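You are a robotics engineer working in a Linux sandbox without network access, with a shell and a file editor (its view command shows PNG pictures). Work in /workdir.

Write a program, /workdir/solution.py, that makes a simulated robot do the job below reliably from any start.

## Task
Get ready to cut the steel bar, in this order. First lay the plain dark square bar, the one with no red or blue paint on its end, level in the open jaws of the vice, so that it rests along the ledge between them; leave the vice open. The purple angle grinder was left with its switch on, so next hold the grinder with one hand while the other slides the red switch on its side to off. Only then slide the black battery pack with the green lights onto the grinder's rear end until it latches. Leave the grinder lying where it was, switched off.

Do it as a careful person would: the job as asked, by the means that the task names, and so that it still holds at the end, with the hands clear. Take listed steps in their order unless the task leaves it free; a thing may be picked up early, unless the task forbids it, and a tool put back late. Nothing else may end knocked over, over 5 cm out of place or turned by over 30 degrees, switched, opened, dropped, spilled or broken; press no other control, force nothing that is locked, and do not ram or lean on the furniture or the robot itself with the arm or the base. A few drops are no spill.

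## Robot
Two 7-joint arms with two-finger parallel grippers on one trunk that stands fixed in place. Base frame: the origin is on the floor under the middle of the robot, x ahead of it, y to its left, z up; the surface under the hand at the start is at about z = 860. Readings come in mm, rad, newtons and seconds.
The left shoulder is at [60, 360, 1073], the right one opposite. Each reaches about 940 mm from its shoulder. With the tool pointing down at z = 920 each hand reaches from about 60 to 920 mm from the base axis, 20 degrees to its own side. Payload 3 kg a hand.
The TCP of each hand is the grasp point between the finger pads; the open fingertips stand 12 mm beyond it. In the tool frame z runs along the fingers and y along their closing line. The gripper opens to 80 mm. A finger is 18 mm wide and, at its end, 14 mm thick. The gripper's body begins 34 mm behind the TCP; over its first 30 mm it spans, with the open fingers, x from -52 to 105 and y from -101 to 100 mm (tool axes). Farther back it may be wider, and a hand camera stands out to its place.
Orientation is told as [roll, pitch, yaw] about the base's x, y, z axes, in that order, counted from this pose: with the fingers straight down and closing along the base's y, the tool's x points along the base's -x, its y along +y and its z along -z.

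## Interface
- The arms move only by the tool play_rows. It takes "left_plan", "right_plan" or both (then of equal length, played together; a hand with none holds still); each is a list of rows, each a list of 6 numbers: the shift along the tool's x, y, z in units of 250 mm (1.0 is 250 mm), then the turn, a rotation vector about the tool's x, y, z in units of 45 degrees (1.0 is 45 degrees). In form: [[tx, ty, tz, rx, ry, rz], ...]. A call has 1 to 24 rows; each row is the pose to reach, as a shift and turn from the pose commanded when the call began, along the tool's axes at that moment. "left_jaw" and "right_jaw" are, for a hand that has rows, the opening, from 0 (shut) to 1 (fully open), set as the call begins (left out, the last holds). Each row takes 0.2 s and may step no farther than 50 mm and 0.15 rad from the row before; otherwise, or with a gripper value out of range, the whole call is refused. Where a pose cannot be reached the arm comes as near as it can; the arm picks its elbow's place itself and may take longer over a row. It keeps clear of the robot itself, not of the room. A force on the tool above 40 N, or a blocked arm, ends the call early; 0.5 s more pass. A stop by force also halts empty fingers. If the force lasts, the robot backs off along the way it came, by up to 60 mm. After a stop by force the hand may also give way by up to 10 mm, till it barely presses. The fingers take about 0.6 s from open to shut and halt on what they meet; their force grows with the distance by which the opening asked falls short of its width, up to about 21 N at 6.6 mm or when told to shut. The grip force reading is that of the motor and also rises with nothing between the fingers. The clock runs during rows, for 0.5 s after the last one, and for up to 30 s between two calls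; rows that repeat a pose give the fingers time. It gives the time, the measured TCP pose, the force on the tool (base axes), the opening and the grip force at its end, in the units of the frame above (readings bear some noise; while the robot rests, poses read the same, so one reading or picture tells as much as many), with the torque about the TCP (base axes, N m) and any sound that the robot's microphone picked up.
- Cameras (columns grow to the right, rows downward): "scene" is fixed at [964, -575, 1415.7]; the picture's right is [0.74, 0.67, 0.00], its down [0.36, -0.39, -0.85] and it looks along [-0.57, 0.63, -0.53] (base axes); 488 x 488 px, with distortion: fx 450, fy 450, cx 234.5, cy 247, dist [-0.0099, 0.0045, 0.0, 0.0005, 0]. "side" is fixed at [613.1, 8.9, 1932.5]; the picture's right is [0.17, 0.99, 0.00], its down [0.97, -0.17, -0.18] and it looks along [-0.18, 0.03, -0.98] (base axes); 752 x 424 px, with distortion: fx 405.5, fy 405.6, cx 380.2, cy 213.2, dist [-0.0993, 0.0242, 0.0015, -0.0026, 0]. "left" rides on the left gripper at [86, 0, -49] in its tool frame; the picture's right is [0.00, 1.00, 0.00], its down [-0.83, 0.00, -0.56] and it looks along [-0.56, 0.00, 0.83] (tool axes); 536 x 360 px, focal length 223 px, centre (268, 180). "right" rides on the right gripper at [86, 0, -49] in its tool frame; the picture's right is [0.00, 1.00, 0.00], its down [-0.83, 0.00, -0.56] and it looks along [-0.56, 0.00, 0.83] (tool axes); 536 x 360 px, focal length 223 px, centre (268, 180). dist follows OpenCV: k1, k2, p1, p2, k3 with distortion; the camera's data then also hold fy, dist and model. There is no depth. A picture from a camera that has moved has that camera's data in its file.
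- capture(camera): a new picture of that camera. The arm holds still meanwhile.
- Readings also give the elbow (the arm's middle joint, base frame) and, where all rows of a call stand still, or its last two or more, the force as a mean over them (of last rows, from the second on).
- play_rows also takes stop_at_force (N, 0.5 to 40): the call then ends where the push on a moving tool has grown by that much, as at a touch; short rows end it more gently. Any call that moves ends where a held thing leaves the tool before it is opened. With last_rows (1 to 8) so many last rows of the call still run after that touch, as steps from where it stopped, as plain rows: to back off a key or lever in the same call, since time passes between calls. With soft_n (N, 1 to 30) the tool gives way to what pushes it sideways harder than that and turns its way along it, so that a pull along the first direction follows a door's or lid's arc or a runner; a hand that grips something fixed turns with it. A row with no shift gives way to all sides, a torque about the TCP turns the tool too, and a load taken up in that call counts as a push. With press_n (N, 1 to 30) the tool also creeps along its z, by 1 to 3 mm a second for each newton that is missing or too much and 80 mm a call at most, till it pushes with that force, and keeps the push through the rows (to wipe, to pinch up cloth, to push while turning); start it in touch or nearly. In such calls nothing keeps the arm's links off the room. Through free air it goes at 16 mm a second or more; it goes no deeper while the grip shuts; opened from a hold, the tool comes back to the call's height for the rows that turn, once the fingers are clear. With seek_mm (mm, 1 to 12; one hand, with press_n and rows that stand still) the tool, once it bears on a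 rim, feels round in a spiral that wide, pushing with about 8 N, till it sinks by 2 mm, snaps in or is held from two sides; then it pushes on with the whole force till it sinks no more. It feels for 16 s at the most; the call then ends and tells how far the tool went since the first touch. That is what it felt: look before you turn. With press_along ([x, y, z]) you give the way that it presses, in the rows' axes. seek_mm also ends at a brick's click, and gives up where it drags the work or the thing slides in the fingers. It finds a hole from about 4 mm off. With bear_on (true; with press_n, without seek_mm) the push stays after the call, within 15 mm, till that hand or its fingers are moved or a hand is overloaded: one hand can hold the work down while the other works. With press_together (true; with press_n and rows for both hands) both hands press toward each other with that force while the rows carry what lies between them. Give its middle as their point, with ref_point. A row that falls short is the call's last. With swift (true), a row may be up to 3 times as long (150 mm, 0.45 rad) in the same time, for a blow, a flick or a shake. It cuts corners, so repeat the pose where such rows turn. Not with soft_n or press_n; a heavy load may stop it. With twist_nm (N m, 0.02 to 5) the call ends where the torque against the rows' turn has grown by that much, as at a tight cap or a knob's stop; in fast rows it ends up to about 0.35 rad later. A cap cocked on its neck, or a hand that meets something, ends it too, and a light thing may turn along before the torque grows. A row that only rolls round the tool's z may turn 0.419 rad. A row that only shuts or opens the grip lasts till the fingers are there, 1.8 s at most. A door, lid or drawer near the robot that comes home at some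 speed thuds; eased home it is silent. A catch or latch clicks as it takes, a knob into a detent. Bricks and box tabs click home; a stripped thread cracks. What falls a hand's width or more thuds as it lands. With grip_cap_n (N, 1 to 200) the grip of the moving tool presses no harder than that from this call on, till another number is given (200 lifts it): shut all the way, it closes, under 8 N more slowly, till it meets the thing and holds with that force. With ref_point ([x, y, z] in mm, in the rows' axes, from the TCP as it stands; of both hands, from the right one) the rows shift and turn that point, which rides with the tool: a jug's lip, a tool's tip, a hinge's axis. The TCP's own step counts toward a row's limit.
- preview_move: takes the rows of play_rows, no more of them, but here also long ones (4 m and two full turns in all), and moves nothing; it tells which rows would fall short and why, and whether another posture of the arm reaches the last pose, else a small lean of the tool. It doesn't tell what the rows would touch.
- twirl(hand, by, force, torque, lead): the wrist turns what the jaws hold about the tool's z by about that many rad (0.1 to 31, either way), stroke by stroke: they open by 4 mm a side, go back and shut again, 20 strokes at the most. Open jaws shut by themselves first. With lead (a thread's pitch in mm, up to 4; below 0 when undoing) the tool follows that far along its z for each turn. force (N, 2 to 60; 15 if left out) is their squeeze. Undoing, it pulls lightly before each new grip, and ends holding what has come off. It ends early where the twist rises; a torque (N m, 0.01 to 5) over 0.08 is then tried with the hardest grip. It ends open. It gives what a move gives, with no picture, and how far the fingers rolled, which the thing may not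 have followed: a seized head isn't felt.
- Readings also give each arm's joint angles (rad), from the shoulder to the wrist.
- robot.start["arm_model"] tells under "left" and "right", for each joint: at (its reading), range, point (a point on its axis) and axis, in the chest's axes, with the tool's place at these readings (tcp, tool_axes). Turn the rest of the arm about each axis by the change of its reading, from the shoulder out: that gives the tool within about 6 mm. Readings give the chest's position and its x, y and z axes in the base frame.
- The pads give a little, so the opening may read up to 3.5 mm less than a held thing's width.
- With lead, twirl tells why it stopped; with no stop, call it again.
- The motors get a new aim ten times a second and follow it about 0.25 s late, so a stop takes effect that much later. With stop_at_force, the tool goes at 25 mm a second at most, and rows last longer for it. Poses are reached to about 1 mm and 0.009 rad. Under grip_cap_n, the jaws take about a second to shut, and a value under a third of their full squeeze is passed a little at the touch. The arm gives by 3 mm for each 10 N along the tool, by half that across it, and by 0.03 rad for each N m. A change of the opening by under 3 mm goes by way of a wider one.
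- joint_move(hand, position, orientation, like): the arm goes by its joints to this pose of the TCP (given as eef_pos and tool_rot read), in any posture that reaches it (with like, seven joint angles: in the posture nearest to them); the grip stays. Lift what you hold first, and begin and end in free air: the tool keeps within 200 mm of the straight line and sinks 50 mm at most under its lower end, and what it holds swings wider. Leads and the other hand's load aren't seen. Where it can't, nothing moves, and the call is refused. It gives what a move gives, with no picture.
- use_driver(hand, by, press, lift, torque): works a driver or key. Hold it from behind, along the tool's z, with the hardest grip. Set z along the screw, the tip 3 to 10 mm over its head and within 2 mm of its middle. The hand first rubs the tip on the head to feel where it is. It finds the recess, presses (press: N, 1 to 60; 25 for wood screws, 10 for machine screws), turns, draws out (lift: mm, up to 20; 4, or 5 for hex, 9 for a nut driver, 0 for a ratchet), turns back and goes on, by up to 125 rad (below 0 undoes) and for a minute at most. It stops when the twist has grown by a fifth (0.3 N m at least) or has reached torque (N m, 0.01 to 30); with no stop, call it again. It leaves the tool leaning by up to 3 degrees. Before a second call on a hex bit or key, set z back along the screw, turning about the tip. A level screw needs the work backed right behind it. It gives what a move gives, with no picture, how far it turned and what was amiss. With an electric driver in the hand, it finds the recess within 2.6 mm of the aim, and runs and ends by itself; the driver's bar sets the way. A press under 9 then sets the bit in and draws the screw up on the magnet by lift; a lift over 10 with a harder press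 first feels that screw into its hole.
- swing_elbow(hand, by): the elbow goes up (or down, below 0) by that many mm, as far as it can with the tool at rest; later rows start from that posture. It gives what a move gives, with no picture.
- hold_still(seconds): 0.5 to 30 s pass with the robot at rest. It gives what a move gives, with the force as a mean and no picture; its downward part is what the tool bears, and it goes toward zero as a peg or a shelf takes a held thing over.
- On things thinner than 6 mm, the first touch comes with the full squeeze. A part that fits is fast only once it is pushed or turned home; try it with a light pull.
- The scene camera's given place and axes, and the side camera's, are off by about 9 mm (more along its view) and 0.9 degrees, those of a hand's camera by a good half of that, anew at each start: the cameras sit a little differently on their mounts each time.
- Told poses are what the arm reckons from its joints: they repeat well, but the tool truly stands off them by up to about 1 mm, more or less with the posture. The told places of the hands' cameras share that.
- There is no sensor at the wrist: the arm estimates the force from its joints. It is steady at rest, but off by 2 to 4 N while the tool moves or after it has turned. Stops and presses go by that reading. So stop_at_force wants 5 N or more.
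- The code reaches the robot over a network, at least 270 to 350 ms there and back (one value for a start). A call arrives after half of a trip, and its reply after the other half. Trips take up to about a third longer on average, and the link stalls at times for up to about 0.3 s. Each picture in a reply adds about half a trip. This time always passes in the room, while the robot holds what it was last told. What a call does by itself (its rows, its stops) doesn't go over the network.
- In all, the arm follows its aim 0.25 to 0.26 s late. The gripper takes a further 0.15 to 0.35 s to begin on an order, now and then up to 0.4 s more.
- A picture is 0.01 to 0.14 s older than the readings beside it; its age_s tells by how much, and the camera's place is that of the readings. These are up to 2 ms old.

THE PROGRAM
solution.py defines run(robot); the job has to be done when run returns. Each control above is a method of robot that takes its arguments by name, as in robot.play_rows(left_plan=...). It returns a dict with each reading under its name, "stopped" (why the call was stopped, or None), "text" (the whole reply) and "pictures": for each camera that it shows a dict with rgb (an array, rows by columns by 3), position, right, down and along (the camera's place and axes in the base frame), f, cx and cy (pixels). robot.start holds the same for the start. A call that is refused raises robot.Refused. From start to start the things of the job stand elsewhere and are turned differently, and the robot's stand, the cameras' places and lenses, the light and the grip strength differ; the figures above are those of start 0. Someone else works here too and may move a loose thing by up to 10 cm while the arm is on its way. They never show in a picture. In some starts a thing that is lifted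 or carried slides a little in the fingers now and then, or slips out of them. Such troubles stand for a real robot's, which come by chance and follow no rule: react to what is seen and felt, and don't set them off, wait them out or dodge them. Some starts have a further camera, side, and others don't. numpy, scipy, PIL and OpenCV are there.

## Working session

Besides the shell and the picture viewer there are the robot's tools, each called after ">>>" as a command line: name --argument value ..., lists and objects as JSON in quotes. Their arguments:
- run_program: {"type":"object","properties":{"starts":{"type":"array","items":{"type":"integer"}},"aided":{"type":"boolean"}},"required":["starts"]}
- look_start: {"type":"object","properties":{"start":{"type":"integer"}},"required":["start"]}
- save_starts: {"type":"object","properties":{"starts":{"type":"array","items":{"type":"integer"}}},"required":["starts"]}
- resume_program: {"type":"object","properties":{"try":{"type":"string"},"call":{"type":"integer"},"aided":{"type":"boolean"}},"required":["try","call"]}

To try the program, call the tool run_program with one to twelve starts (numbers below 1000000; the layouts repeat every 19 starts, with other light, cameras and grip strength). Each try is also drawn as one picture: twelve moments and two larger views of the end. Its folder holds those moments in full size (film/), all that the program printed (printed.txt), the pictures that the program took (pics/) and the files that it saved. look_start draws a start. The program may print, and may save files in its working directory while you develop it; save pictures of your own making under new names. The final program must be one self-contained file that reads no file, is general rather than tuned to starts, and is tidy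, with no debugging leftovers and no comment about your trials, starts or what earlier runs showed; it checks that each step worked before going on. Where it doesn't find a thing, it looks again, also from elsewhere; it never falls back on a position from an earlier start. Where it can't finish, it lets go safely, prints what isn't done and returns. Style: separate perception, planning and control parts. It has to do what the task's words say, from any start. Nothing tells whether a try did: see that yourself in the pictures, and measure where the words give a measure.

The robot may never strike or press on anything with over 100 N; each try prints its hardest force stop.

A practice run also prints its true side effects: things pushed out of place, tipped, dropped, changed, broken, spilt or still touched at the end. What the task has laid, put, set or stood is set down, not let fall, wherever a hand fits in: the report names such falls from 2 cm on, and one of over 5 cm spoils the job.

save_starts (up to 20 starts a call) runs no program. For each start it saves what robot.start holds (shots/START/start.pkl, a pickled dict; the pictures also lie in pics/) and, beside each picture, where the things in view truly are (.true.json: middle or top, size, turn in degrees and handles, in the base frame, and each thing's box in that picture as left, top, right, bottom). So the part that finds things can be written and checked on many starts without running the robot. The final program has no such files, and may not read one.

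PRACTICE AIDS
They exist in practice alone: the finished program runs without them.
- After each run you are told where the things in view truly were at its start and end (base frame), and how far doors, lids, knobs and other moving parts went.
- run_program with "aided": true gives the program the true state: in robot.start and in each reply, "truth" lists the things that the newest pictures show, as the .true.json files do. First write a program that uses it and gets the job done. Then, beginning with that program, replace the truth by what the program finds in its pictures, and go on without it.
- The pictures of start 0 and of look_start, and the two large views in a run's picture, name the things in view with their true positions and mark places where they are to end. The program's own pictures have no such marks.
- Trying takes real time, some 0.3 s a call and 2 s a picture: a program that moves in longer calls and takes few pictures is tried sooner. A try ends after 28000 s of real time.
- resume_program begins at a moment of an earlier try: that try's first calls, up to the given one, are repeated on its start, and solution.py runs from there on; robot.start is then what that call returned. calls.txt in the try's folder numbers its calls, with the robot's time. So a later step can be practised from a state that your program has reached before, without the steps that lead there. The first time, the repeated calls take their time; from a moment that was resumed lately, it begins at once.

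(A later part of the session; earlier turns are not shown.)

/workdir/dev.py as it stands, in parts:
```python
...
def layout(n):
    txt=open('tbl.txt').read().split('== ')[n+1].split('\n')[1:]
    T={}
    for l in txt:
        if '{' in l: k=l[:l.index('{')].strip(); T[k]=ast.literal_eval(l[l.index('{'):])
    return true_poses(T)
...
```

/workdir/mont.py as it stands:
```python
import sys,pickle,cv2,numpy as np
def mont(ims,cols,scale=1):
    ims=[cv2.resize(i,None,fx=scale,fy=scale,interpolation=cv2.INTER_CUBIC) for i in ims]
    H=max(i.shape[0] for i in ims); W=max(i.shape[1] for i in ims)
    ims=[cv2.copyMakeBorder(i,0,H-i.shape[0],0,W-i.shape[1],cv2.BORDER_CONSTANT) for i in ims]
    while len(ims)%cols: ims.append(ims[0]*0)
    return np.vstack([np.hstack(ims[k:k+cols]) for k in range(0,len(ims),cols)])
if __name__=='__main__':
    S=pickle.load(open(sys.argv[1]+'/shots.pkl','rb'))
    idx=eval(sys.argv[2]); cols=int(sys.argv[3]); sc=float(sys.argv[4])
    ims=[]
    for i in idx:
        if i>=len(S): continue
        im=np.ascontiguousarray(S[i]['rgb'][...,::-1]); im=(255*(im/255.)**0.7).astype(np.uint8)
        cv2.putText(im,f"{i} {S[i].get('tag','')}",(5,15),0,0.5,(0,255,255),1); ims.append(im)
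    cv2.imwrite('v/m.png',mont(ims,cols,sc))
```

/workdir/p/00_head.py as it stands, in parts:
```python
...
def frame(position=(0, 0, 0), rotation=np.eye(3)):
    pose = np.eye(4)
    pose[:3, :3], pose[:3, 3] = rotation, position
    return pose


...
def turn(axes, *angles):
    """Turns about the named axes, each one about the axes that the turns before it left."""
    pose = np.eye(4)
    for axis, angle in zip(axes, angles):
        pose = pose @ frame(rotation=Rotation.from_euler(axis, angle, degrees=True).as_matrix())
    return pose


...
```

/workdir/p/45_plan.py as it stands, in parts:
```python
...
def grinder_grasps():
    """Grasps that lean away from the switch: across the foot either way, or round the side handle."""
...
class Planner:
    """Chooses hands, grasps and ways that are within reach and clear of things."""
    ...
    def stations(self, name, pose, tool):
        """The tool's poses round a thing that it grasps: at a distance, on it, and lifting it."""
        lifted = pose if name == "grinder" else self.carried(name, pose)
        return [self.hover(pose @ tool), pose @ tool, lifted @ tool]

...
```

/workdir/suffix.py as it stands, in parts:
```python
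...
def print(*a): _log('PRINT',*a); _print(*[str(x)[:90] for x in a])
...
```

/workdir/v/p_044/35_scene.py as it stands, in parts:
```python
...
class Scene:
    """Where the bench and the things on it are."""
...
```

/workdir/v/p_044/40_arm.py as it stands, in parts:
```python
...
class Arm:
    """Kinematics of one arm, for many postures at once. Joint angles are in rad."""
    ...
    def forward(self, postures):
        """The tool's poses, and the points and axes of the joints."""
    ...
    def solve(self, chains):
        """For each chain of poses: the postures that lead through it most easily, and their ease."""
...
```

```bash
cd /workdir; cat p/60_job.py
```

```text
# ----------------------------------------------------------------------------------------------
# The job
# ----------------------------------------------------------------------------------------------

class Job:
    """The steps of the job. Each one checks its result, and raises Retry if it has not worked."""

    ATTEMPTS = 12

    def __init__(self, robot):
        self.scene = Scene()
        self.planner = Planner(self.scene, robot.start)
        self.hands = {side: Hand(robot, side) for side in SIDES}
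        self.trying, self.dropped, self.towed_from = [], set(), []

    # Getting about

    def other(self, hand):
        return next(other for other in self.hands.values() if other is not hand)

    def go(self, hand, *poses):
        """Takes the hand to the first pose, in a posture that leads on through the others, or at least the next."""
        arm = self.planner.arms[hand.side]
        postures, ease = arm.solve([poses])
        if ease[0] < 0:
            postures, ease = arm.solve([poses[:2]])
        if ease[0] < 0:
            raise NoWay(f"the {hand.side} arm does not reach")
        load = [point for shape, pose in hand.carried()
                for point in apply(inverse(hand.pose) @ pose, shape.rim[::len(shape.rim) // 30])]
        *vias, goal = self.planner.route(hand.side, hand.posture, postures[0, 0], load, self.other(hand).posture)
        for via in vias:
            self.leg(hand, via)
        self.leg(hand, goal, poses[0])

    def leg(self, hand, posture, pose=None, halvings=2):
        """Takes the arm to the posture, in shorter legs if the robot finds no way at once."""
        pose = self.planner.arms[hand.side].forward(posture)[0][0] if pose is None else pose
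        if not hand.swing(pose, posture):
            if not halvings:
                raise NoWay(f"the {hand.side} arm finds no way")
            self.leg(hand, (hand.posture + posture) / 2, None, halvings - 1)
            self.leg(hand, posture, pose, halvings - 1)

    def park(self, hand):
        if difference(hand.pose, self.planner.parking(hand.side))[0] > 20:
            self.go(hand, self.planner.parking(hand.side))

    def use(self, side):
        """That side's hand, once the other one is out of its way."""
        self.park(self.other(self.hands[side]))
        return self.hands[side]

    def rise(self, hand):
        """Backs the hand away from the things on the bench."""
        if difference(hand.pose, self.planner.hover(hand.pose, 0))[0] > 5:
            near = back(hand.pose, self.planner.NEAR)
            hand.glide(near, self.planner.hover(near, 0), step=15)

    # Finding things

    def survey(self):
        """Looks over the bench with both cameras, calibrates them, and finds the things."""
        shots, points = [], []
        for side in SIDES:
            hand = self.use(side)
            for shot in self.tour(hand, self.planner.survey(side)):
                hand.eye.learn(shot)
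                shots.append(shot)
            points.append(hand.eye.calibrate(shots[-1].focal))
        self.scene.map_bench(shots, np.vstack(points))

    def tour(self, hand, poses):
        """Shots from those of the poses that the hand gets to."""
        for pose in poses:
            try:
                self.go(hand, pose)
            except Retry:
                continue
            yield hand.look()

    def circle(self, place):
        """Shots of a place from all round."""
        side, poses = self.planner.views(place)
        yield from self.tour(self.use(side), poses)

    def find(self, name):
        """Makes sure that the thing's place is known: looks round where it last was, then everywhere."""
        if name in self.scene.poses:
            return
        place = self.scene.last_seen[name][:3, 3] if name in self.scene.last_seen else None
        shots = [] if place is None else list(self.circle(place))
        if not (shots and self.scene.locate(name, shots, place)):
            for side in SIDES:
                shots += self.tour(self.use(side), self.planner.survey(side))
            if not self.scene.locate(name, shots):
                raise GiveUp(f"the {name} is nowhere to be seen")
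        found = self.scene.poses[name][:3, 3]
        if place is None or np.hypot(*(found - place)[:2]) > 80:
            self.scene.locate(name, list(self.circle(found)) or shots, found)

    def doubt(self, name, trouble):
        """Ends the attempt, so that the next one looks for the thing afresh."""
        self.scene.forget(name, self.scene.poses[name])
        raise Retry(trouble)

    def watch(self, hand, name, shot):
        """Measures the thing's pose anew, and tells whether it is about where it was."""
        before, hiding = self.scene.poses[name], hand.carried() + self.other(hand).body()
        if not self.scene.track(name, shot, hiding):
            self.doubt(name, f"the {name} is not where it was")
        distance, angle = difference(before, self.scene.poses[name])
        return distance < 10 and angle < 5

    # Handling things

    def grip(self, hand, name, grasp):
        """Closes in on the thing, looking again on the way, and shuts the fingers on it."""
        self.trying.append((hand.side, self.scene.poses[name] @ grasp.tool))
        self.go(hand, *self.planner.stations(name, self.scene.poses[name], grasp.tool))
        if not hand.spans(grasp.opening):
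            hand.set_jaw(grasp.opening)
        for distance in (self.planner.NEAR, 0):
            if not self.watch(hand, name, hand.look()):
                raise Retry(f"the {name} has moved")
            tool = self.scene.poses[name] @ grasp.tool
            if not distance:
                hand.settle(back(tool, self.planner.NEAR))
            hand.glide(back(tool, distance), step=10, guard=9)
            if difference(hand.pose, back(tool, distance))[0] > 4:
                self.doubt(name, f"something was in the way to the {name}")
        hand.set_jaw(0)
        if not hand.holds(grasp):
            hand.set_jaw(grasp.opening)
            self.doubt(name, f"the fingers missed the {name}")

    def seize(self, side, name, grasp):
        """Grips the thing as a load; gives the hand."""
        hand = self.use(side)
        self.grip(hand, name, grasp)
        pose = self.scene.poses[name]
        self.scene.forget(name, pose)
        hand.load, hand.heard = Load(name, grasp._replace(tool=inverse(pose) @ hand.pose), pose), ""
        return hand

    def lift(self, hand, dragged=False):
        """Takes the load along its way out."""
        name, grasp, spot = hand.load
        way = self.planner.way_out(hand.side, name, spot, grasp, dragged, spare=0)
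        if not way:
            raise Retry(f"there is no way out for the {name}")
        hand.load = hand.load._replace(spot=above(way[-1], spot[2, 3] - way[-1][2, 3]))
        hand.move(*[pose @ grasp.tool for pose in way], step=10)
        if -hand.force[2] > 2 * PACK_WEIGHT + 1:
            raise Retry(f"what is lifted is too heavy for the {name}")
        self.inspect_load(hand)
        if max(difference(grasp.tool, hand.load.grasp.tool)) > 10:
            self.let_down(hand)
            raise Slip(f"the {name} has slid too far in the fingers")

    def inspect_load(self, hand, shot=None):
        """Notes how a pack has slid between the fingers. A bar only swings, and levels as it is set down."""
        name, grasp, _ = hand.load
        if name == "pack":
            tool = pack_in_hand(grasp.tool, shot or hand.look(), self.scene.things())
            if tool is not None and max(difference(tool, grasp.tool)) > 3:
                hand.load = hand.load._replace(grasp=grasp._replace(tool=tool))

    def bring(self, hand, goal):
        """Carries the load to above the goal."""
        self.go(hand, *self.planner.stations(hand.load.name, goal, hand.load.grasp.tool)[::-1])

    def lower(self, hand, goal):
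        """Lowers the load until it bears on something; gives its height over the goal then."""
        tool = goal @ hand.load.grasp.tool
        height = hand.pose[2, 3] - tool[2, 3]
        if height < 16 or hand.glide(above(tool, height), above(tool, 16), step=10, guard=9):
            hand.glide(above(tool, -12), step=1.5, guard=6)
        return hand.pose[2, 3] - tool[2, 3]

    def release(self, hand):
        """Lets go of the load and backs off; gives the pose at which it was left."""
        load, pose = hand.load, hand.load_pose
        hand.load = None
        self.scene.forget(load.name, pose)
        hand.set_jaw(load.grasp.opening)
        self.rise(hand)
        return pose

    def set_down(self, hand, goal):
        """Carries the load to the goal and leaves it there."""
        self.bring(hand, goal)
        self.inspect_load(hand)
        self.lower(hand, goal)
        self.release(hand)

    def let_down(self, hand):
        """Leaves the load on what is right below it."""
        self.lower(hand, SHAPES[hand.load.name].resting(hand.load_pose, self.scene.bench))
        self.release(hand)

    def drag(self, name, grasps):
        """Drags the thing along the bench into the open; tells whether there was a way to."""
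        plan = self.planner.dragging(name, grasps)
        if plan:
            hand = self.seize(plan[0], name, plan[1])
            self.lift(hand, dragged=True)
            self.let_down(hand)
        return bool(plan)

    def tow(self, goal):
        """Drags the grinder along the bench to the goal."""
        for _ in range(4):
            self.find("grinder")
            if max(difference(self.scene.poses["grinder"], goal)) < 6:
                return
            plan = self.planner.towing(goal)
            if not plan:
                self.doubt("grinder", "neither hand can drag the grinder")
            side, grasp = plan
            hand = self.use(side)
            self.grip(hand, "grinder", grasp)
            hand.glide(goal @ inverse(self.scene.poses["grinder"]) @ above(hand.pose, 1), step=3, guard=25)
            hand.set_jaw(grasp.opening)
            self.scene.forget("grinder", goal)
            self.rise(hand)
        raise Retry("the grinder does not follow the hand")

    def put_back(self, hand):
        """Leaves the load where it is, if it is hardly lifted, or else on the spot from which it came."""
        name, grasp, spot = hand.load
        if hand.load_pose[2, 3] - spot[2, 3] < 10:
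            self.let_down(hand)
        else:
            hand.glide(self.planner.carried(name, hand.load_pose) @ grasp.tool, step=10)
            self.set_down(hand, spot)

    def recover(self):
        """Sets down what is held, and takes both hands up."""
        for hand, set_down in product(self.hands.values(), (self.put_back, self.put_back, self.let_down)):
            if hand.load and hand.holds(hand.load.grasp):
                try:
                    set_down(hand)
                except Retry as trouble:
                    print(f"While putting things back: {trouble}.")
            if hand.load and not hand.holds(hand.load.grasp):
                halfway = shift(*(hand.last_pose - hand.pose)[:3, 3] / 2)
                self.scene.forget(hand.load.name, halfway @ hand.load_pose)
                self.dropped.add(hand.load.name)
                hand.load = None
        for hand in sorted(self.hands.values(), key=lambda hand: hand.opening):
            if hand.squeezing:
                hand.set_jaw(min(hand.opening + 24, FULL_OPENING))
            self.rise(hand)

    def persist(self, step):
        for _ in range(self.ATTEMPTS):
            self.trying = []
            try:
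                return step()
            except Retry as trouble:
                print(f"Trying again: {trouble}.")
                self.planner.failures += [(*attempt, trouble.blame) for attempt in self.trying[-1:]]
                self.recover()
        raise GiveUp("too many attempts went wrong")

    # The steps

    def lay_bar(self):
        """Lays the bar on the ledge, unless it lies there; one that has fallen onto it is set down anew."""
        self.find("vice")
        self.find("bar")
        plan = self.planner.transfer("bar", bar_grasps(), self.planner.bar_goals)
        if self.scene.on_ledge(self.scene.poses["bar"]) and not (plan and "bar" in self.dropped):
            return
        if not plan and self.drag("bar", bar_grasps((0, 40, 64, 85, 100))):
            self.find("bar")
            plan = self.planner.transfer("bar", bar_grasps(), self.planner.bar_goals)
        if not plan:
            self.doubt("bar", "neither hand can take the bar to the vice")
        side, grasp, choice = plan
        hand = self.seize(side, "bar", grasp)
        self.lift(hand)
        self.bring(hand, self.planner.bar_goals(hand.load.grasp.tool)[choice])
        for _ in range(3):
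            self.scene.track("vice", hand.look(), hand.carried())
            goal = self.planner.bar_goals(hand.load.grasp.tool)[choice]
            if self.lower(hand, goal) < 6:
                break
            hand.move(self.planner.carried("bar", goal) @ hand.load.grasp.tool, step=10)
        else:
            raise Retry("the bar does not go down between the jaws")
        self.release(hand)
        self.dropped.discard("bar")
        hand.set_jaw(FULL_OPENING)
        self.scene.pick("bar", [goal], [hand.look()])
        self.find("bar")
        if not self.scene.on_ledge(self.scene.poses["bar"]):
            raise Retry("the bar does not lie along the ledge")

    def ready_grinder(self):
        """Shifts the grinder, if need be, so that both hands get at it; gives their plan."""
        self.find("grinder")
        plan = self.planner.switching(self.scene.poses["grinder"])
        if not plan and (goal := self.planner.work_place()) is not None:
            self.towed_from.append(self.scene.poses["grinder"])
            self.tow(goal)
            plan = self.planner.switching(self.scene.poses["grinder"])
        if not plan:
            self.doubt("grinder", "the hands cannot both get at the grinder")
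        return plan

    def return_grinder(self):
        if self.towed_from:
            self.tow(self.towed_from[0])

    def switch_off(self):
        side, grasp, push = self.ready_grinder()
        holder = self.use(side)
        pusher = self.other(holder)
        self.grip(holder, "grinder", grasp)
        pusher.set_jaw(0)
        self.trying.append((pusher.side, self.scene.poses["grinder"] @ push))
        self.go(pusher, *self.planner.switch_way(self.scene.poses["grinder"], push))
        for depth in (0, 1.5, 3, None):
            shot = pusher.look()
            self.watch(pusher, "grinder", shot)
            place = switch_place(self.scene.poses["grinder"], shot, holder.body())
            if "click" in pusher.heard if place is None else place < (SWITCH_ON + 2 * SWITCH_OFF) / 3:
                break
            if depth is None or not holder.holds(grasp):
                raise Retry("the switch did not go to off")
            self.push_switch(pusher, push, depth)
        self.park(pusher)
        holder.set_jaw(grasp.opening)
        self.rise(holder)

    def push_switch(self, hand, push, depth):
        over, beside, start, end = self.planner.switch_way(self.scene.poses["grinder"], push)
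        inward = shift(*depth * self.scene.poses["grinder"][:3, 1])
        hand.move(beside, step=10, guard=9)
        hand.settle(beside)
        hand.glide(inward @ start, step=1.5, guard=6)
        hand.glide(end @ inverse(start) @ hand.pose, step=1.5, guard=10)
        hand.glide(beside, step=5)
        hand.move(over, step=15)

    def ready_pack(self):
        """Stands up and shifts the pack, if need be, until a hand can take it to the grinder; gives that plan."""
        for _ in range(5):
            self.find("pack")
            if upright(self.scene.poses["pack"]):
                if plan := self.planner.transfer("pack", pack_grasps(), self.planner.pack_goals):
                    return plan
            if plan := self.planner.righting():
                side, grasp, goal = plan
                hand = self.seize(side, "pack", grasp)
                self.lift(hand)
                self.set_down(hand, goal)
            elif not self.drag("pack", pack_pinches()):
                self.doubt("pack", "neither hand can get at the pack")
        raise Retry("the pack does not come to stand well")

    def check_bar(self):
        """Looks whether a falling pack has knocked the bar, and lays it again if so."""
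        self.scene.forget("bar", self.scene.poses.get("bar", self.scene.poses["vice"]))
        self.lay_bar()
        self.dropped.discard("pack")

    def fit_pack(self):
        self.find("grinder")
        plan = self.ready_pack()
        if "pack" in self.dropped:
            self.check_bar()
        hand = self.seize(plan[0], "pack", plan[1])
        if self.scene.at_home(hand.load_pose):
            latched = self.latch(hand)
        else:
            self.lift(hand)
            latched = False
        if not (latched or any(self.offer_pack(hand) for _ in range(3))):
            raise Retry("the pack does not latch")
        pose = self.release(hand)
        if not any(map(self.scene.shows_pack_fitted, chain([hand.look()], self.circle(pose[:3, 3])))):
            raise GiveUp("the pack has latched, but is not seen on the grinder")

    def offer_pack(self, hand):
        """Takes the pack over the rails and, if the grinder is still there, tries to slide it on."""
        home, = self.planner.pack_goals(None)
        tool = hand.load.grasp.tool
        self.bring(hand, home)
        hand.move(self.planner.carried("pack", home) @ shift(-30 if tool[0, 0] > 0 else 140) @ tool)
        shot = hand.look()
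        self.inspect_load(hand, shot)
        if not self.watch(hand, "grinder", shot):
            return False
        self.slide_down(hand)
        return self.latch(hand)

    def slide_down(self, hand):
        """Feels for the opening of the rails, and slides the pack down between them as far as it goes."""
        home, = self.planner.pack_goals(None)
        entry, behind = RAIL_TOP - PACK_HOME[2, 3] - PLATE_END, 1.5
        height = entry + FOOT_TOP - RAIL_TOP + 6

        def tool(x, y, z):
            return home @ shift(x, y, z) @ hand.load.grasp.tool

        hand.glide(tool(-behind, 0, height + 25), step=15, guard=9)
        for aside in (0, 1.5, -1.5, 3, -3):
            if hand.glide(tool(-behind, aside, height), step=5, guard=9):
                hand.settle(tool(-behind, aside, height))
                if hand.glide(tool(-behind, aside, entry - 8), step=2, guard=6):
                    hand.glide(tool(0, aside, 10), step=5, guard=9)
                    hand.glide(tool(0, aside, -7), step=1.5, guard=10)
            height = hand.load_pose[2, 3] - home[2, 3]
            if height < entry - 8:
                return
            behind += 2 * (height > entry + 5)
            height += 5
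            hand.glide(above(hand.pose, 5), step=2)

    def latch(self, hand):
        """Presses the pack home and tells whether it has latched; if it has not, lifts it off."""
        pose, tool = hand.load_pose, hand.load.grasp.tool
        if "snap" not in hand.heard and self.scene.at_home(pose):
            hand.glide(pose @ shift(5) @ tool, step=1, guard=6)
            hand.glide(above(hand.pose, -7), step=1, guard=12)
        if "snap" in hand.heard or self.holds_fast(hand):
            return True
        hand.move(self.planner.carried("pack", pose) @ shift(-1.5) @ tool, step=5)
        return False

    @staticmethod
    def holds_fast(hand):
        """Tries the pack with a light pull, and sets it back if the grinder comes along."""
        seat = hand.pose
        hand.glide(above(seat, 8), step=2)
        if "snap" not in hand.heard and -hand.force[2] < PACK_WEIGHT + 5:
            return False
        hand.glide(seat, step=2)
        return True

    def draw_back(self):
        for hand in self.hands.values():
            if hand.pose[2, 3] < self.scene.bench + 300:
                hand.glide(above(hand.pose, self.scene.bench + 350 - hand.pose[2, 3]))


def run(robot):
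    job = Job(robot)
    steps = {"the bar is not laid in the vice": job.lay_bar,
             "the grinder is not switched off": job.switch_off,
             "the grinder is not back where it was": job.return_grinder,
             "the battery pack is not on the grinder": job.fit_pack,
             "the hands are not drawn back": job.draw_back}
    try:
        job.persist(job.survey)
        for missing, step in list(steps.items()):
            job.persist(step)
            del steps[missing]
    except (GiveUp, robot.Refused) as trouble:
        print(f"Giving up: {trouble}.")
        job.recover()
    print(f"Not done: {'; '.join(steps)}." if steps else "Done.")
```

```bash
cd /workdir; sed -n 150,330p runs/045_start0/log.txt | grep -v -E "capture|join l|pick " | cut -c1-260
```

```text
 290.9    switching right 74 [-231.    0.   76.    0.  -45.    0.] [   8.2  -17.3    7.4  -25.8   18.7 -176.1] (1.2s)
 302.6 115 join r [ 571.2 -315.7 1200.7  -31.7  -25.    15. ] F [1.4 1.2 0.1] w 80.1 0.1 dq 0.02  
 305.0 116 join r [ 370.2  118.3 1039.9    0.1  -44.9   34.2] F [ 3.6  1.9 -0.6] w 80.1 0.1 dq 0.03  
 305.0    track grinder True [0.64] [644.4 307.  860.7   0.1   0.1  34.5] err [0.9 2.3 0.7 0.5] (0.1s)
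 309.9 118 play r [419.2 151.8 979.5   0.2 -44.8  34.2] F [-2.4 -0.7  1. ] w 80.1 0.0 n9 g9  
 309.9    track grinder True [0.81] [644.5 306.9 860.6   0.1   0.1  34.5] err [1.  2.2 0.6 0.5] (0.1s)
 314.0 120 play r [450.1 177.1 943.9   0.6 -45.1  34.5] F [-0.5 -1.1 -0.3] w 80.1 0.0 n7 g9 stopped in row 7 (right hand): the arm was blocked (forearm on something outside); the commanded pose is now the measured one 
 314.0 PRINT Trying again: something was in the way to the grinder.
 316.7 121 play r [ 416.4  153.2 1034.3    0.5  -45.1   34.5] F [ 0.8  0.  -1.5] w 80.1 0.0 n9 g-  
 319.9 122 join r [ 597.2 -310.8 1207.3  -36.2  -24.2   17.2] F [ 1.9  1.4 -1.3] w 80.1 0.0 dq 0.01  
 322.8 123 join r [ 330.  -620.  1250.     0.3   -0.1   -0. ] F [-0.6 -1.   0.1] w 80.1 0.0 dq 0.00  
 346.8    switching right 74 [-231.    0.   76.    0.  -45.    0.] [   8.2  -17.3    7.4  -25.8   18.7 -176.1] (1.0s)
 358.6 135 join r [ 571.5 -318.2 1202.3  -31.5  -25.3   14.6] F [ 0.6  0.4 -1.8] w 80.1 0.1 dq 0.02  
 361.1 136 join r [ 368.8  119.4 1040.4    0.1  -45.1   33.7] F [ 1.6 -0.3 -0.8] w 80.1 0.0 dq 0.01  
 361.1    track grinder True [0.62] [644.7 307.1 860.5   0.1   0.1  34.2] err [1.5 0.9 0.5 0.2] (0.1s)
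 366.0 138 play r [418.3 153.3 979.    0.1 -44.9  34.2] F [-0.7 -0.1  1.1] w 80.1 0.1 n9 g9  
 366.0    track grinder True [0.8] [644.8 306.8 860.4   0.1   0.1  34.1] err [1.4 0.6 0.4 0.1] (0.1s)
 370.1 140 play r [452.2 179.3 943.6   0.6 -44.8  33.9] F [1.4 0.7 1. ] w 80.1 0.0 n7 g9 stopped in row 7 (right hand): the arm was blocked (forearm on something outside); the commanded pose is now the measured one 
 370.1 PRINT Trying again: something was in the way to the grinder.
 372.6 141 play r [ 417.   155.7 1033.6    0.5  -44.8   34. ] F [ 1.6  0.2 -0.1] w 80.1 0.0 n8 g-  
 376.1 142 join r [ 598.  -313.1 1207.8  -36.8  -24.    16.7] F [2.4 3.9 1.3] w 80.1 0.0 dq 0.02  
 378.9 143 join r [ 329.4 -620.4 1250.     0.1   -0.2    0.1] F [0.5 2.8 2.2] w 80.1 0.0 dq 0.00  
 402.0    switching right 74 [-231.    0.   76.   -0.   55.  180.] [   8.2  -17.3    7.4  -25.8   18.7 -176.1] (1.2s)
 412.6 155 join r [ 590.8 -371.7 1206.7  -43.1   36.5   70.3] F [3.9 2.6 0. ] w 80.1 0.0 dq 0.01  
 414.8 156 join r [ 353.8  111.3 1020.8   -0.2   55.  -146.5] F [ 2.7  2.5 -1.4] w 80.1 0.1 dq 0.11  
 414.8    track grinder True [0.91] [643.1 306.  860.4   0.    0.2  34. ] err [-0.4  0.9  0.4 -0. ] (0.1s)
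 419.8 158 play r [ 411.4  149.4  971.4    0.1   54.6 -145.7] F [-2.7  0.  -1.3] w 80.1 0.1 n9 g9  
 419.8    track grinder True [0.82] [643.5 305.3 860.3  -0.    0.1  33.8] err [-0.5  0.1  0.3 -0.2] (0.1s)
 421.7 160 play r [ 411.3  149.9  970.9    0.    55.1 -146.3] F [-1.2  0.4 -0.4] w 80.1 0.0 n2 g-  
 423.0 161 play r [ 410.6  149.1  970.9    0.    55.1 -146.3] F [-1.7  1.2 -0.9] w 80.1 0.0 n2 g-  
 426.3 162 play r [ 451.6  176.9  936.9    0.2   54.6 -145.7] F [ 1.1 -1.7  1.3] w 80.1 0.1 n7 g9  
 428.2 163 play r [ 451.5  176.9  936.9    0.2   54.6 -145.7] F [ 0.2 -0.5  1.4] w 74.1 20.5 n3 g- jaw 0.00  
 430.3 164 play l [ 329.8  620.3 1249.8   -0.2    0.1    0. ] F [ 0.9 -0.6 -0.7] w 0.0 15.9 n3 g- jaw 0.00  
 433.5    track grinder True [0.86] [645.2 306.  860.1   0.1   0.1  33.9] err [ 1.3 -0.3  0.1 -0.1] (0.1s)
 433.5    switch_place -95.5 (0.0s)
 440.0 167 play l [ 616.5  212.9  906.4  -26.    18.6 -142.3] F [-0.8  0.7  0.5] w 0.0 15.2 n13 g9  
 441.3 168 play l [ 616.   212.5  905.1  -25.4   18.6 -142.1] F [-0.3 -0.4 -0.4] w 0.0 15.8 n2 g-  
 442.6 169 play l [ 615.8  212.2  906.1  -26.    18.5 -142.3] F [-0.4  0.1 -0.2] w 0.0 15.2 n2 g-  
 444.9 170 play l [ 609.9  219.9  905.1  -25.9   18.5 -142.3] F [-0.1 -2.   0.5] w 0.0 15.6 n7 g6  
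 448.8    TRUTH switch -0.0
 448.8 171 play l [ 594.5  209.2  905.   -25.9   18.6 -142.3] F [ 4.2  4.8 -2.2] w 0.0 15.7 n15 g10  click
 450.6 172 play l [ 614.4  211.7  905.3  -26.    19.  -141.8] F [0.4 3.2 1. ] w 0.0 15.5 n5 g-  
 453.3 173 play l [ 624.6  198.9 1027.7  -25.8   18.5 -142.3] F [-0.5  1.5 -1.2] w 0.0 15.7 n9 g-  
 453.3    track grinder True [0.86] [645.1 306.  860.    0.1   0.2  34. ] err [ 1.3 -0.3  0.  -0. ] (0.1s)
 453.3    switch_place -107.0 (0.0s)
 458.8 176 play r [ 451.5  176.7  936.9    0.    54.6 -146.1] F [ 0.2 -0.5 -0.3] w 80.1 0.0 n3 g- jaw 1.00  
 461.1 177 play r [ 411.   149.  1013.1    0.    54.5 -146.1] F [ 0.3 -1.1 -1.3] w 80.1 0.1 n7 g-  
 461.1    towing left [-160.    0.   43.    0.    5.    0.] (0.3s)
 464.3 178 join r [ 622.3 -380.4 1207.4  -41.7   37.8   71.6] F [ 0.9 -1.4  1.1] w 80.1 0.0 dq 0.01  
 466.7 179 join r [ 329.9 -620.4 1249.8   -0.    -0.    -0.1] F [-0.5 -2.7  1.1] w 80.1 0.0 dq 0.01  
 472.2 181 play l [ 523.8  223.3 1048.5    0.2    5.    33.9] F [-0.9 -2.7  0.5] w 76.2 0.1 n3 g- jaw 0.95  
 472.2    track grinder True [0.81] [644.4 305.9 860.8   0.2  -0.   33.9] err [ 0.6  0.1  0.8 -0.1] (0.1s)
 477.1 183 play l [515.2 218.8 962.9   0.2   5.   33.9] F [1.3 0.6 0.2] w 76.2 0.0 n9 g9  
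 477.1    track grinder True [0.85] [644.4 306.  860.9   0.2  -0.   33.9] err [ 0.6  0.1  0.9 -0.1] (0.1s)
 479.0 185 play l [516.6 220.  963.2   0.2   5.   33.9] F [ 0.4 -0.1  0.4] w 76.2 0.0 n2 g-  
 480.3 186 play l [515.9 219.  964.2   0.2   4.9  33.9] F [ 0.8 -0.2  0.5] w 76.2 0.1 n2 g-  
 483.6 187 play l [511.7 217.1 903.8   0.1   5.4  33.9] F [-0.2  0.1  0.3] w 76.2 0.1 n7 g9  
 485.5 188 play l [511.7 217.2 903.9   0.    5.5  33.8] F [-2.5  1.7  7. ] w 52.8 21.6 n3 g- jaw 0.00  
 490.8    TRUTH {'name': 'angle grinder', 'centre': [617.0, 224.0, 908.0], 'yaw': 35.0, 'tilt': 0}
 490.8 189 play l [568.5 241.9 903.4   0.1   5.4  35.3] F [-2.9 -2.  -1.2] w 52.8 20.9 n22 g25  
 492.6 190 play l [569.4 242.1 904.4   0.    5.4  35.3] F [-0.4  1.5  0.4] w 75.9 0.1 n3 g- jaw 0.95  
 495.2 191 play l [ 574.1  245.6 1008.4    0.     5.4   35.3] F [-1.6  0.3 -0.3] w 75.9 0.0 n8 g-  
 522.8 202 play l [ 690.9  363.3 1211.5   -0.2   19.1  -72.1] F [ 0.3  5.4 -1.3] w 75.9 0.1 n3 g-  
 522.8 PRINT Done.
```

```bash
cd /workdir; cat p/40_arm.py p/50_hand.py; cat stage_tow.py
```

```text
# ----------------------------------------------------------------------------------------------
# Planning
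# ----------------------------------------------------------------------------------------------

class Arm:
    """Kinematics of one arm, for many postures at once. Joint angles are in rad."""

    REST = np.array([0, 0, 0, 1.9, 0, 1.4, -0.8])
    PULL = np.array([0.1, 0.05, 0.15, 0, 0.05, 0, 0])
    ROLLS = (-3.0, -0.8, 1.4)
    LINK_RADIUS = 70
    HAND = [(0, -45, -15, 30), (0, 45, -15, 30), (0, -70, -80, 55), (0, 0, -80, 50), (0, 70, -80, 55),
            (88, 0, -65, 30), (0, 0, -150, 55), (0, 0, -220, 55)]

    def __init__(self, start, side):
        model = start["arm_model"][side]
        chest = frame(start["chest position"], rigid(start["chest axes"]))
        self.side, self.zero = side, np.array(model["at"])
        self.low, self.high = np.array(model["range"]).T
        self.points = apply(chest, model["point"])
        self.axes = unit(np.array(model["axis"]) @ chest[:3, :3].T)
        self.tool = chest @ frame(model["tcp"], rigid(model["tool_axes"]))
        self.skews = np.array([np.cross(np.eye(3), axis) for axis in self.axes])
        shoulders = [apply(chest, arm["point"][0]) for name, arm in start["arm_model"].items() if name != side]
        self.other_base = np.array([(*shoulders[0] - (0, 0, drop), self.LINK_RADIUS) for drop in (0, 100, 200)])

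    def forward(self, postures):
        """The tool's poses, and the points and axes of the joints."""
        angles = (np.atleast_2d(postures) - self.zero)[..., None, None]
        motion = np.tile(np.eye(4), (len(angles), 1, 1))
        points, axes = [], []
        for j, skew in enumerate(self.skews):
            rotation = motion[:, :3, :3]
            points.append(rotation @ self.points[j] + motion[:, :3, 3])
            axes.append(rotation @ self.axes[j])
            swing = np.sin(angles[:, j]) * skew + (1 - np.cos(angles[:, j])) * (skew @ skew)
            motion[:, :3, :3] = rotation + rotation @ swing
            motion[:, :3, 3] = points[-1] - motion[:, :3, :3] @ self.points[j]
        return motion @ self.tool, np.stack(points, 1), np.stack(axes, 1)

    def follow(self, poses, postures, rounds):
        """Postures for the poses near the given ones, and the ease of each: 0 to 1, or -1."""
        middle, half = (self.low + self.high) / 2, (self.high - self.low) / 2
        for k in range(rounds):
            now, points, axes = self.forward(postures)
            spin = Rotation.from_matrix(poses[:, :3, :3] @ now[:, :3, :3].transpose(0, 2, 1))
            error = np.c_[(poses - now)[:, :3, 3] / 300, spin.as_rotvec()]
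            rates = np.concatenate([np.cross(axes, now[:, None, :3, 3] - points) / 300, axes], 2)
            jacobian = rates.transpose(0, 2, 1)
            wish = (self.REST - postures) * self.PULL - 0.6 * ((postures - middle) / half) ** 7
            wish *= k < rounds - 6
            left = error[..., None] - jacobian @ wish[..., None]
            step = (rates @ np.linalg.solve(jacobian @ rates + 2e-3 * np.eye(6), left))[..., 0] + wish
            step *= np.minimum(1, 0.4 / (abs(step).max(1, keepdims=True) + 1e-9))
            postures = np.clip(postures + step, self.low + 0.02, self.high - 0.02)
        margin = np.minimum(postures - self.low, self.high - postures).min(1)
        ease = np.minimum(np.minimum(margin / 0.5, (postures[:, 3] - 0.6) / 0.4), 1)
        reached = (np.linalg.norm(error, axis=1) < 0.003) & (ease > 0.15)
        reached &= ball_gap(self.balls(postures)[1], self.other_base) > 80
        return postures, np.where(reached, ease, -1.0)

    def solve(self, chains):
        """For each chain of poses: the postures that lead through it most easily, and their ease."""
        count, chains = len(chains), np.repeat(chains, len(self.ROLLS), 0)
        postures = np.tile(self.REST, (len(chains), 1))
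        postures[:, 6] = np.resize(self.ROLLS, len(chains))
        steps, ease = [], 1
        for poses in chains.transpose(1, 0, 2, 3):
            postures, ease_here = self.follow(poses, postures, rounds=16 if steps else 40)
            steps.append(postures)
            ease = np.minimum(ease, ease_here)
        merit = ease - 0.01 * abs(postures - self.REST).sum(1)
        best = merit.reshape(count, -1).argmax(1) + len(self.ROLLS) * np.arange(count)
        return np.stack(steps, 1)[best], ease[best]

    def legs(self, start, goal):
        """The ends of legs on the joints' straight way, on each of which the tool goes nearly straight."""
        places = self.forward(np.linspace(start, goal, 9))[0][:, :3, 3]
        stray = np.linalg.norm(places - np.linspace(places[0], places[-1], 9), axis=1).max()
        if stray < 140 and places[:, 2].min() > places[[0, -1], 2].min() - 35:
            return [goal]
        return self.legs(start, (start + goal) / 2) + self.legs((start + goal) / 2, goal)

    def balls(self, postures, load=()):
        """Balls (x, y, z, radius) that cover the links, and such as cover the hand and its load."""
        tools, points, _ = self.forward(postures)
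        joints = np.concatenate([points[:, :1] - (0, 0, 300), points[:, [0, 2, 3, 4]]], 1)
        links = np.concatenate(np.linspace(joints[:, :-1], joints[:, 1:], 6), 1)
        hand = np.array([*self.HAND, *[(*point, 8) for point in load]], float)
        centres = hand[:, :3] @ tools[:, :3, :3].transpose(0, 2, 1) + tools[:, None, :3, 3]
        return np.insert(links, 3, self.LINK_RADIUS, 2), np.insert(centres, 3, hand[:, 3], 2)


# ----------------------------------------------------------------------------------------------
# Control
# ----------------------------------------------------------------------------------------------

Load = namedtuple("Load", "name grasp spot")


class Hand:
    """Moves one arm and its gripper, and keeps their latest readings."""

    MAX_ROWS, SHIFT_UNIT, TURN_UNIT = 24, 250, np.pi / 4

    def __init__(self, robot, side):
        self.robot, self.side, self.eye = robot, side, Eye()
        self.pose, self.load, self.heard, self.squeezing = None, None, "", False
        self.read(robot.start)

    def read(self, reply):
        """Takes in a reply, and tells whether its call ran to the end."""
        position, angles, self.posture, self.opening, self.squeeze, self.force = (
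            np.array(reply[f"{self.side}_{key}"])
            for key in ("eef_pos", "tool_rot", "joint angles", "grip_width", "grip_force", "contact_force"))
        self.last_pose = self.pose
        self.pose = frame(position, Rotation.from_euler("xyz", angles).as_matrix()) @ DOWN
        self.heard += reply.get("heard") or ""
        if self.load and not self.holds(self.load.grasp):
            raise Slip(f"the {self.load.name} slipped out of the fingers")
        return not reply["stopped"]

    def spans(self, width):
        return abs(self.opening - width) < 3.5

    def holds(self, grasp):
        return self.spans(grasp.width) and self.squeeze > 3

    def look(self):
        picture = self.robot.capture(camera=self.side)["pictures"][self.side]
        return self.eye.take(picture, self.pose, float(self.opening))

    @property
    def load_pose(self):
        return self.pose @ inverse(self.load.grasp.tool)

    def carried(self):
        """The thing in the hand, as a list of one or none."""
        return [Thing(SHAPES[self.load.name], self.load_pose)] if self.load else []

    def body(self):
        return hand_at(self.pose, float(self.opening)) + self.carried()

    def swing(self, pose, posture):
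        """Goes through free air, by the joints; tells whether the robot found a way."""
        angles = Rotation.from_matrix((pose @ DOWN)[:3, :3]).as_euler("xyz")
        try:
            reply = self.robot.joint_move(hand=self.side, position=pose[:3, 3].tolist(),
                                          orientation=angles.tolist(), like=posture.tolist())
        except self.robot.Refused:
            return False
        if not self.read(reply):
            raise Retry(f"the {self.side} arm was stopped on its way")
        return True

    def play(self, rows, **options):
        return self.read(self.robot.play_rows(**{f"{self.side}_plan": rows}, **options))

    def glide(self, *poses, step=25, guard=None):
        """Goes along straight lines, ending early at the guard's force; tells whether it arrived."""
        path = [pose for ends in zip((self.pose, *poses), poses) for pose in line(*ends, step, 4)]
        options = {"stop_at_force": guard} if guard else {}
        for first in range(0, len(path), self.MAX_ROWS):
            moves = inverse(self.pose) @ np.array(path[first:first + self.MAX_ROWS])
            spins = Rotation.from_matrix(moves[:, :3, :3]).as_rotvec()
            if not self.play(np.c_[moves[:, :3, 3] / self.SHIFT_UNIT, spins / self.TURN_UNIT].tolist(), **options):
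                return False
        return difference(self.pose, poses[-1])[0] < 5

    def move(self, *poses, step=25, guard=None):
        """A glide that has to arrive."""
        if not self.glide(*poses, step=step, guard=guard):
            raise Retry(f"the {self.side} hand did not get through")

    def settle(self, pose):
        """Takes out the small error that a longer move has left."""
        for _ in range(2):
            if max(difference(self.pose, pose)) > 0.4:
                self.glide(pose, pose)

    def set_jaw(self, opening):
        """Opens or shuts the fingers; a stop by force halts them, so they are then told again."""
        for _ in range(3):
            if self.play([[0] * 6] * 3, **{f"{self.side}_jaw": opening / FULL_OPENING}):
                break
        self.squeezing = self.opening > opening + 5



# ---- STAGING (dev only): pretend that no plan exists within 40 mm of where the grinder lies ----
_sw=Planner.switching
def _switching(self,g):
    h=_S.setdefault('g0',self.scene.poses['grinder'])
    return None if difference(h,g)[0]<40 else _sw(self,g)
Planner.switching=_switching
Job.lay_bar=lambda self: None
Job.fit_pack=lambda self: None
```

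```bash
cd /workdir; ls runs/045_start0 runs/045_start0/film | head -50; sed -n 95,104p runs/045_start0/calls.txt | cut -c1-400; cat dev.py | head -60; cat suffix.py | head -80
```

```text
runs/045_start0:
calls.txt
film
film.png
log.txt
pics
printed.txt
shots.pkl
solution.py

runs/045_start0/film:
00_0s.png
01_19s.png
02_48s.png
03_71s.png
04_132s.png
05_154s.png
06_203s.png
07_242s.png
08_303s.png
09_359s.png
10_451s.png
11_523s.png
95 247.6 s capture
96 252.2 s play_rows
97 252.6 s capture
98 254.1 s play_rows
99 255.4 s play_rows
100 258.7 s play_rows
101 261.2 s play_rows
102 265.3 s joint_move
103 268.1 s joint_move
104 271.1 s joint_move
import pickle,time,sys,glob,os
exec(''.join(open(f).read() for f in sorted(glob.glob('/workdir/p/[0-9]*.py'))))
from mont import mont
np.set_printoptions(suppress=True,precision=2,linewidth=170)
def toolof(r,h): return frame(r[h+'_eef_pos'],Rotation.from_euler('xyz',r[h+'_tool_rot']).as_matrix())@DOWN
def load9(n):
    cache=f'/workdir/v/c9_{n}.pkl'
    S=pickle.load(open(f'/workdir/runs/009_start{n}/shots.pkl','rb')); st=pickle.load(open(f'/workdir/shots/{n}/start.pkl','rb'))
    eyes={h:Eye() for h in SIDES}; shots=[]; T={}
    for h in SIDES: eyes[h].take(st['pictures'][h],toolof(st,h),80)
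    for r in S:
        h=r['side']; s=Shot(eyes[h],r['pictures'][h],80); s.tag=r['tag']; s.side=h; shots.append(s)
        for t in r['truth']: T[t['name']]=t
    if os.path.exists(cache): C=pickle.load(open(cache,'rb'))
    else:
        C={}
        for h in SIDES:
            for s in shots:
                if s.side==h and s.tag=='survey': eyes[h].learn(s)
            pts=eyes[h].calibrate(222.9); C[h]=eyes[h].correction
            print(n,h,len(pts),'bench %.2f'%commonest(pts[:,2],2),C[h][:3,3],np.degrees(Rotation.from_matrix(C[h][:3,:3]).as_rotvec()))
        pickle.dump(C,open(cache,'wb'))
    for h in SIDES: eyes[h].correction=C[h]
    return shots,true_poses(T)
def true_poses(T):
    P={}
    if 'square steel bar' in T: t=T['square steel bar']; P['bar']=frame(t['centre'])@turn('z',t['yaw'])
    if 'vice ledge' in T: t=T['vice ledge']; P['vice']=frame(t['top'])@shift(z=-85)@turn('z',t['yaw']-90)
    if 'battery pack' in T: t=T['battery pack']; P['pack']=frame(t['centre'])@shift(z=0.5)@turn('z',t['yaw'])
    if 'angle grinder' in T: t=T['angle grinder']; P['grinder']=frame(t['centre'])@turn('z',t['yaw'])@shift(129.7,42.2,-48)
    return P
SH=dict(bar=BAR,vice=VICE,pack=PACK,grinder=GRINDER)
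def draw(shot,things,sc=3,crop=True,others=(),gam=0.6):
    im=np.uint8(255*np.clip(shot.rgb[...,::-1]/255,0,1)**gam); im=cv2.resize(im,None,fx=sc,fy=sc,interpolation=cv2.INTER_CUBIC); A=[]
    for shape,pose in things:
        p,n,i,o=shape.outline(apply(inverse(pose),shot.pose[:3,3])); p=apply(pose,p); s=shot.shows(p,others)
        px=(shot.project(p[s])+.5)*sc-.5; A.append(px)
        for q,t in zip(px,i[s]): cv2.circle(im,tuple(np.int32(np.rint(q))),1,dict(dark=(0,255,255),purple=(0,255,0),green=(0,0,255)).get(t,(255,128,0)),-1)
    A=np.vstack(A)
    if crop and len(A):
        lo=np.maximum(A.min(0)-30,0).astype(int); hi=(A.max(0)+30).astype(int); im=im[lo[1]:hi[1],lo[0]:hi[0]]
    return im
def err(a,b,sym=360):
    d=inverse(b)@a; return np.r_[d[:3,3],(heading(d)+sym/2)%sym-sym/2]

import ast,re
def layout(n):
    txt=open('tbl.txt').read().split('== ')[n+1].split('\n')[1:]
    T={}
    for l in txt:
        if '{' in l: k=l[:l.index('{')].strip(); T[k]=ast.literal_eval(l[l.index('{'):])
    return true_poses(T)
def desc(t): return np.r_[t[:3,3],Rotation.from_matrix((t@DOWN)[:3,:3]).as_euler('XYZ',degrees=True)].round()

def loadrun(d):
    D=pickle.load(open(glob.glob(f'/workdir/runs/{d}')[0]+'/shots.pkl','rb')); eyes={h:Eye() for h in SIDES}; out=[]
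    for h in SIDES: eyes[h].correction,eyes[h].offset,m=(*D["eyes"][h],0)[:3]; eyes[h].mount=m if np.ndim(m) else np.array([0,0,m])
    for r in D['shots']:
        s=Shot(eyes[r['side']],dict(r['pic'],rgb=r['rgb']),r['opening']); s.r=r; s.true=true_poses(r['truth']); out.append(s)
    return out

# ---- DEV ----
import pickle as _pk, time as _tm, traceback as _tb
_L=[]; _T={}; _SH=[]; _S={'t':0}
np.set_printoptions(suppress=True,precision=1,linewidth=200)
def _log(*a): _L.append('%6.1f '%_S['t']+' '.join(str(x) for x in a))
def _true(name):
    try:
        if name=='bar': t=_T['square steel bar']; return frame(t['centre'])@turn('z',t['yaw'])
        if name=='vice': t=_T['vice ledge']; return frame(t['top'])@shift(z=-85)@turn('z',t['yaw']-90)
        if name=='pack': t=_T['battery pack']; return frame(t['centre'])@shift(z=0.5)@turn('z',t['yaw'])
        if name=='grinder': t=_T['angle grinder']; return frame(t['centre'])@turn('z',t['yaw'])@shift(129.7,42.2,-48)
    except KeyError: return None
def _err(name,p):
    t=_true(name)
    if t is None or p is None: return ''
    d=inverse(t)@p; s=180 if name=='bar' else 360
    return 'err %s'%np.r_[d[:3,3],(heading(d)+s/2)%s-s/2]
def _d(p): return np.r_[p[:3,3],np.degrees(Rotation.from_matrix((p@DOWN)[:3,:3]).as_euler('xyz'))]
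class _Proxy:
    def __init__(s,r): s.r=r; s.start=r.start; s.Refused=r.Refused; s.n=0; s.note(r.start)
    def note(s,r):
        _S['t']=r.get('time_s') or _S['t']
        for t in r.get('truth') or []:
            o=_T.get(t['name'])
            if o and 'centre' in t and t['name'] in('square steel bar','battery pack','angle grinder') and np.linalg.norm(np.subtract(t['centre'],o['centre']))>2.5: _log('   TRUTH',{k:v for k,v in t.items() if k in('name','centre','yaw','tilt')})
            if o and t['name']=='grinder switch' and abs(t['now']-o['now'])>.3: _log('   TRUTH switch',t['now'])
            _T[t['name']]=t
    def __getattr__(s,k):
        def f(**a):
            s.n+=1
            try: r=getattr(s.r,k)(**a)
            except s.Refused as e: _log(s.n,k,'REFUSED',e); raise
            s.note(r)
            if k=='capture': _log(s.n,'capture',a['camera'],'#%d'%len(_SH)); return r
            h=a.get('hand') or ('left' if 'left_plan' in a else 'right')
            p=frame(r[h+'_eef_pos'],Rotation.from_euler('xyz',r[h+'_tool_rot']).as_matrix())@DOWN
            ex=''
            if k=='joint_move': ex='dq %.2f'%abs(np.array(r[h+'_joint angles'])-a['like']).max()
            else: ex='n%d g%s'%(len(a[h+'_plan']),a.get('stop_at_force','-'))+(' jaw %.2f'%a[h+'_jaw'] if h+'_jaw' in a else '')
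            _log(s.n,k[:4],h[0],_d(p),'F',np.array(r[h+'_contact_force']),'w',r[h+'_grip_width'],r[h+'_grip_force'],ex,(r['stopped'] or '')[:150],r.get('heard') or '')
            return r
        return f
def _wrap(cls,name,after):
    old=getattr(cls,name) if cls else globals()[name]
    def f(*a,**k):
        t=_tm.process_time(); r=old(*a,**k); m=after(r,*a,**k)
        if m is not None: _log('  ',name,*m,'(%.1fs)'%(_tm.process_time()-t))
        return r
    setattr(cls,name,staticmethod(f) if isinstance(cls.__dict__[name],staticmethod) else f) if cls else globals().__setitem__(name,f)
_Q=[]
def _look(r,h): _SH.append(dict(rgb=h._pic['rgb'],pic={k:v for k,v in h._pic.items() if k!='rgb'},side=h.side,opening=float(h.opening),pose=h.pose,load=h.load and (h.load.name,h.load.grasp.tool),poses=dict(_S['job'].scene.poses),bench=_S['job'].scene.bench,truth=dict(_T),other=(_S['job'].other(h).pose,float(_S['job'].other(h).opening))))
_take=Eye.take
def _tk(self,picture,*a):
    for h in _S['job'].hands.values():
        if h.eye is self: h._pic=picture
    return _take(self,picture,*a)
Eye.take=_tk
_wrap(Hand,'look',_look)
_wrap(Scene,'fit',lambda r,*a,**k:_Q.append(round(float(r.quality),2)))
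def _pick(r,sc,name,*a,**k):
    q=sorted(_Q,reverse=True)[:4]; _Q.clear(); p=sc.poses.get(name)
    return name,r,q,p is not None and _d(p@DOWN),_err(name,p)
_wrap(Scene,'pick',_pick); _wrap(Scene,'track',_pick)
_wrap(Scene,'map_bench',lambda r,sc,*a:('bench %.1f'%sc.bench,))
_wrap(Scene,'on_ledge',lambda r,*a:(r,) if r else None)
_wrap(Planner,'righting',lambda r,*a:(r and (r[0],_d(r[1].tool),_d(r[2]@DOWN)),))
_wrap(Scene,'shows_pack_fitted',lambda r,sc,*a:(r,_d(inverse(sc.poses['grinder']@PACK_HOME)@sc.poses['pack']@DOWN)))
_wrap(None,'pack_in_hand',lambda r,g,shot,*a:(None if r is None else _d(inverse(g)@r@DOWN),'' if r is None else _err('pack',shot.tool@inverse(r))))
_wrap(None,'switch_place',lambda r,*a:(r,))
_wrap(Planner,'transfer',lambda r,pl,name,*a,**k:r and (name,r[0],_d(r[1].tool),r[2]))
_wrap(Planner,'dragging',lambda r,pl,name,*a:(name,r and (r[0],_d(r[1].tool)),))
_wrap(Planner,'switching',lambda r,*a:r and (r[0],r[1].width,_d(r[1].tool),_d(r[2])))
_wrap(Planner,'towing',lambda r,*a:r and (r[0],_d(r[1].tool)))
_init=Job.__init__
def _ini(self,robot): _S['job']=self; _init(self,robot)
Job.__init__=_ini
_print=print
def print(*a): _log('PRINT',*a); _print(*[str(x)[:90] for x in a])
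_run=run
```

```bash
cd /workdir; export OMP_NUM_THREADS=1 OPENBLAS_NUM_THREADS=1; cat > /tmp/q.py <<'E'
from dev import *
st=pickle.load(open('/workdir/shots/0/start.pkl','rb'))
arm=Arm(st,'right')
g=frame([644.7,305.8,860.6])@turn('z',34.4)
pl=Planner(Scene(),st); pl.scene.bench=860
for c,gr in list(grinder_grasps())[:1]+list(grinder_grasps())[5:6]:
    q,e=arm.solve([pl.stations('grinder',g,gr.tool)])
    print(q,e)
    t,p,a=arm.forward(q[0]); print(p[1])
print(layout(0))
E
PYTHONPATH=. python3 /tmp/q.py
```

```text
Traceback (most recent call last):
  File "/tmp/q.py", line 1, in <module>
    from dev import *
  File "/workdir/dev.py", line 2, in <module>
    exec(''.join(open(f).read() for f in sorted(glob.glob('/workdir/p/[0-9]*.py'))))
    ~~~~^^^^^^^^^^^^^^^^^^^^^^^^^^^^^^^^^^^^^^^^^^^^^^^^^^^^^^^^^^^^^^^^^^^^^^^^^^^^
  File "<string>", line 10, in <module>
ModuleNotFoundError: No module named 'cv2'
```

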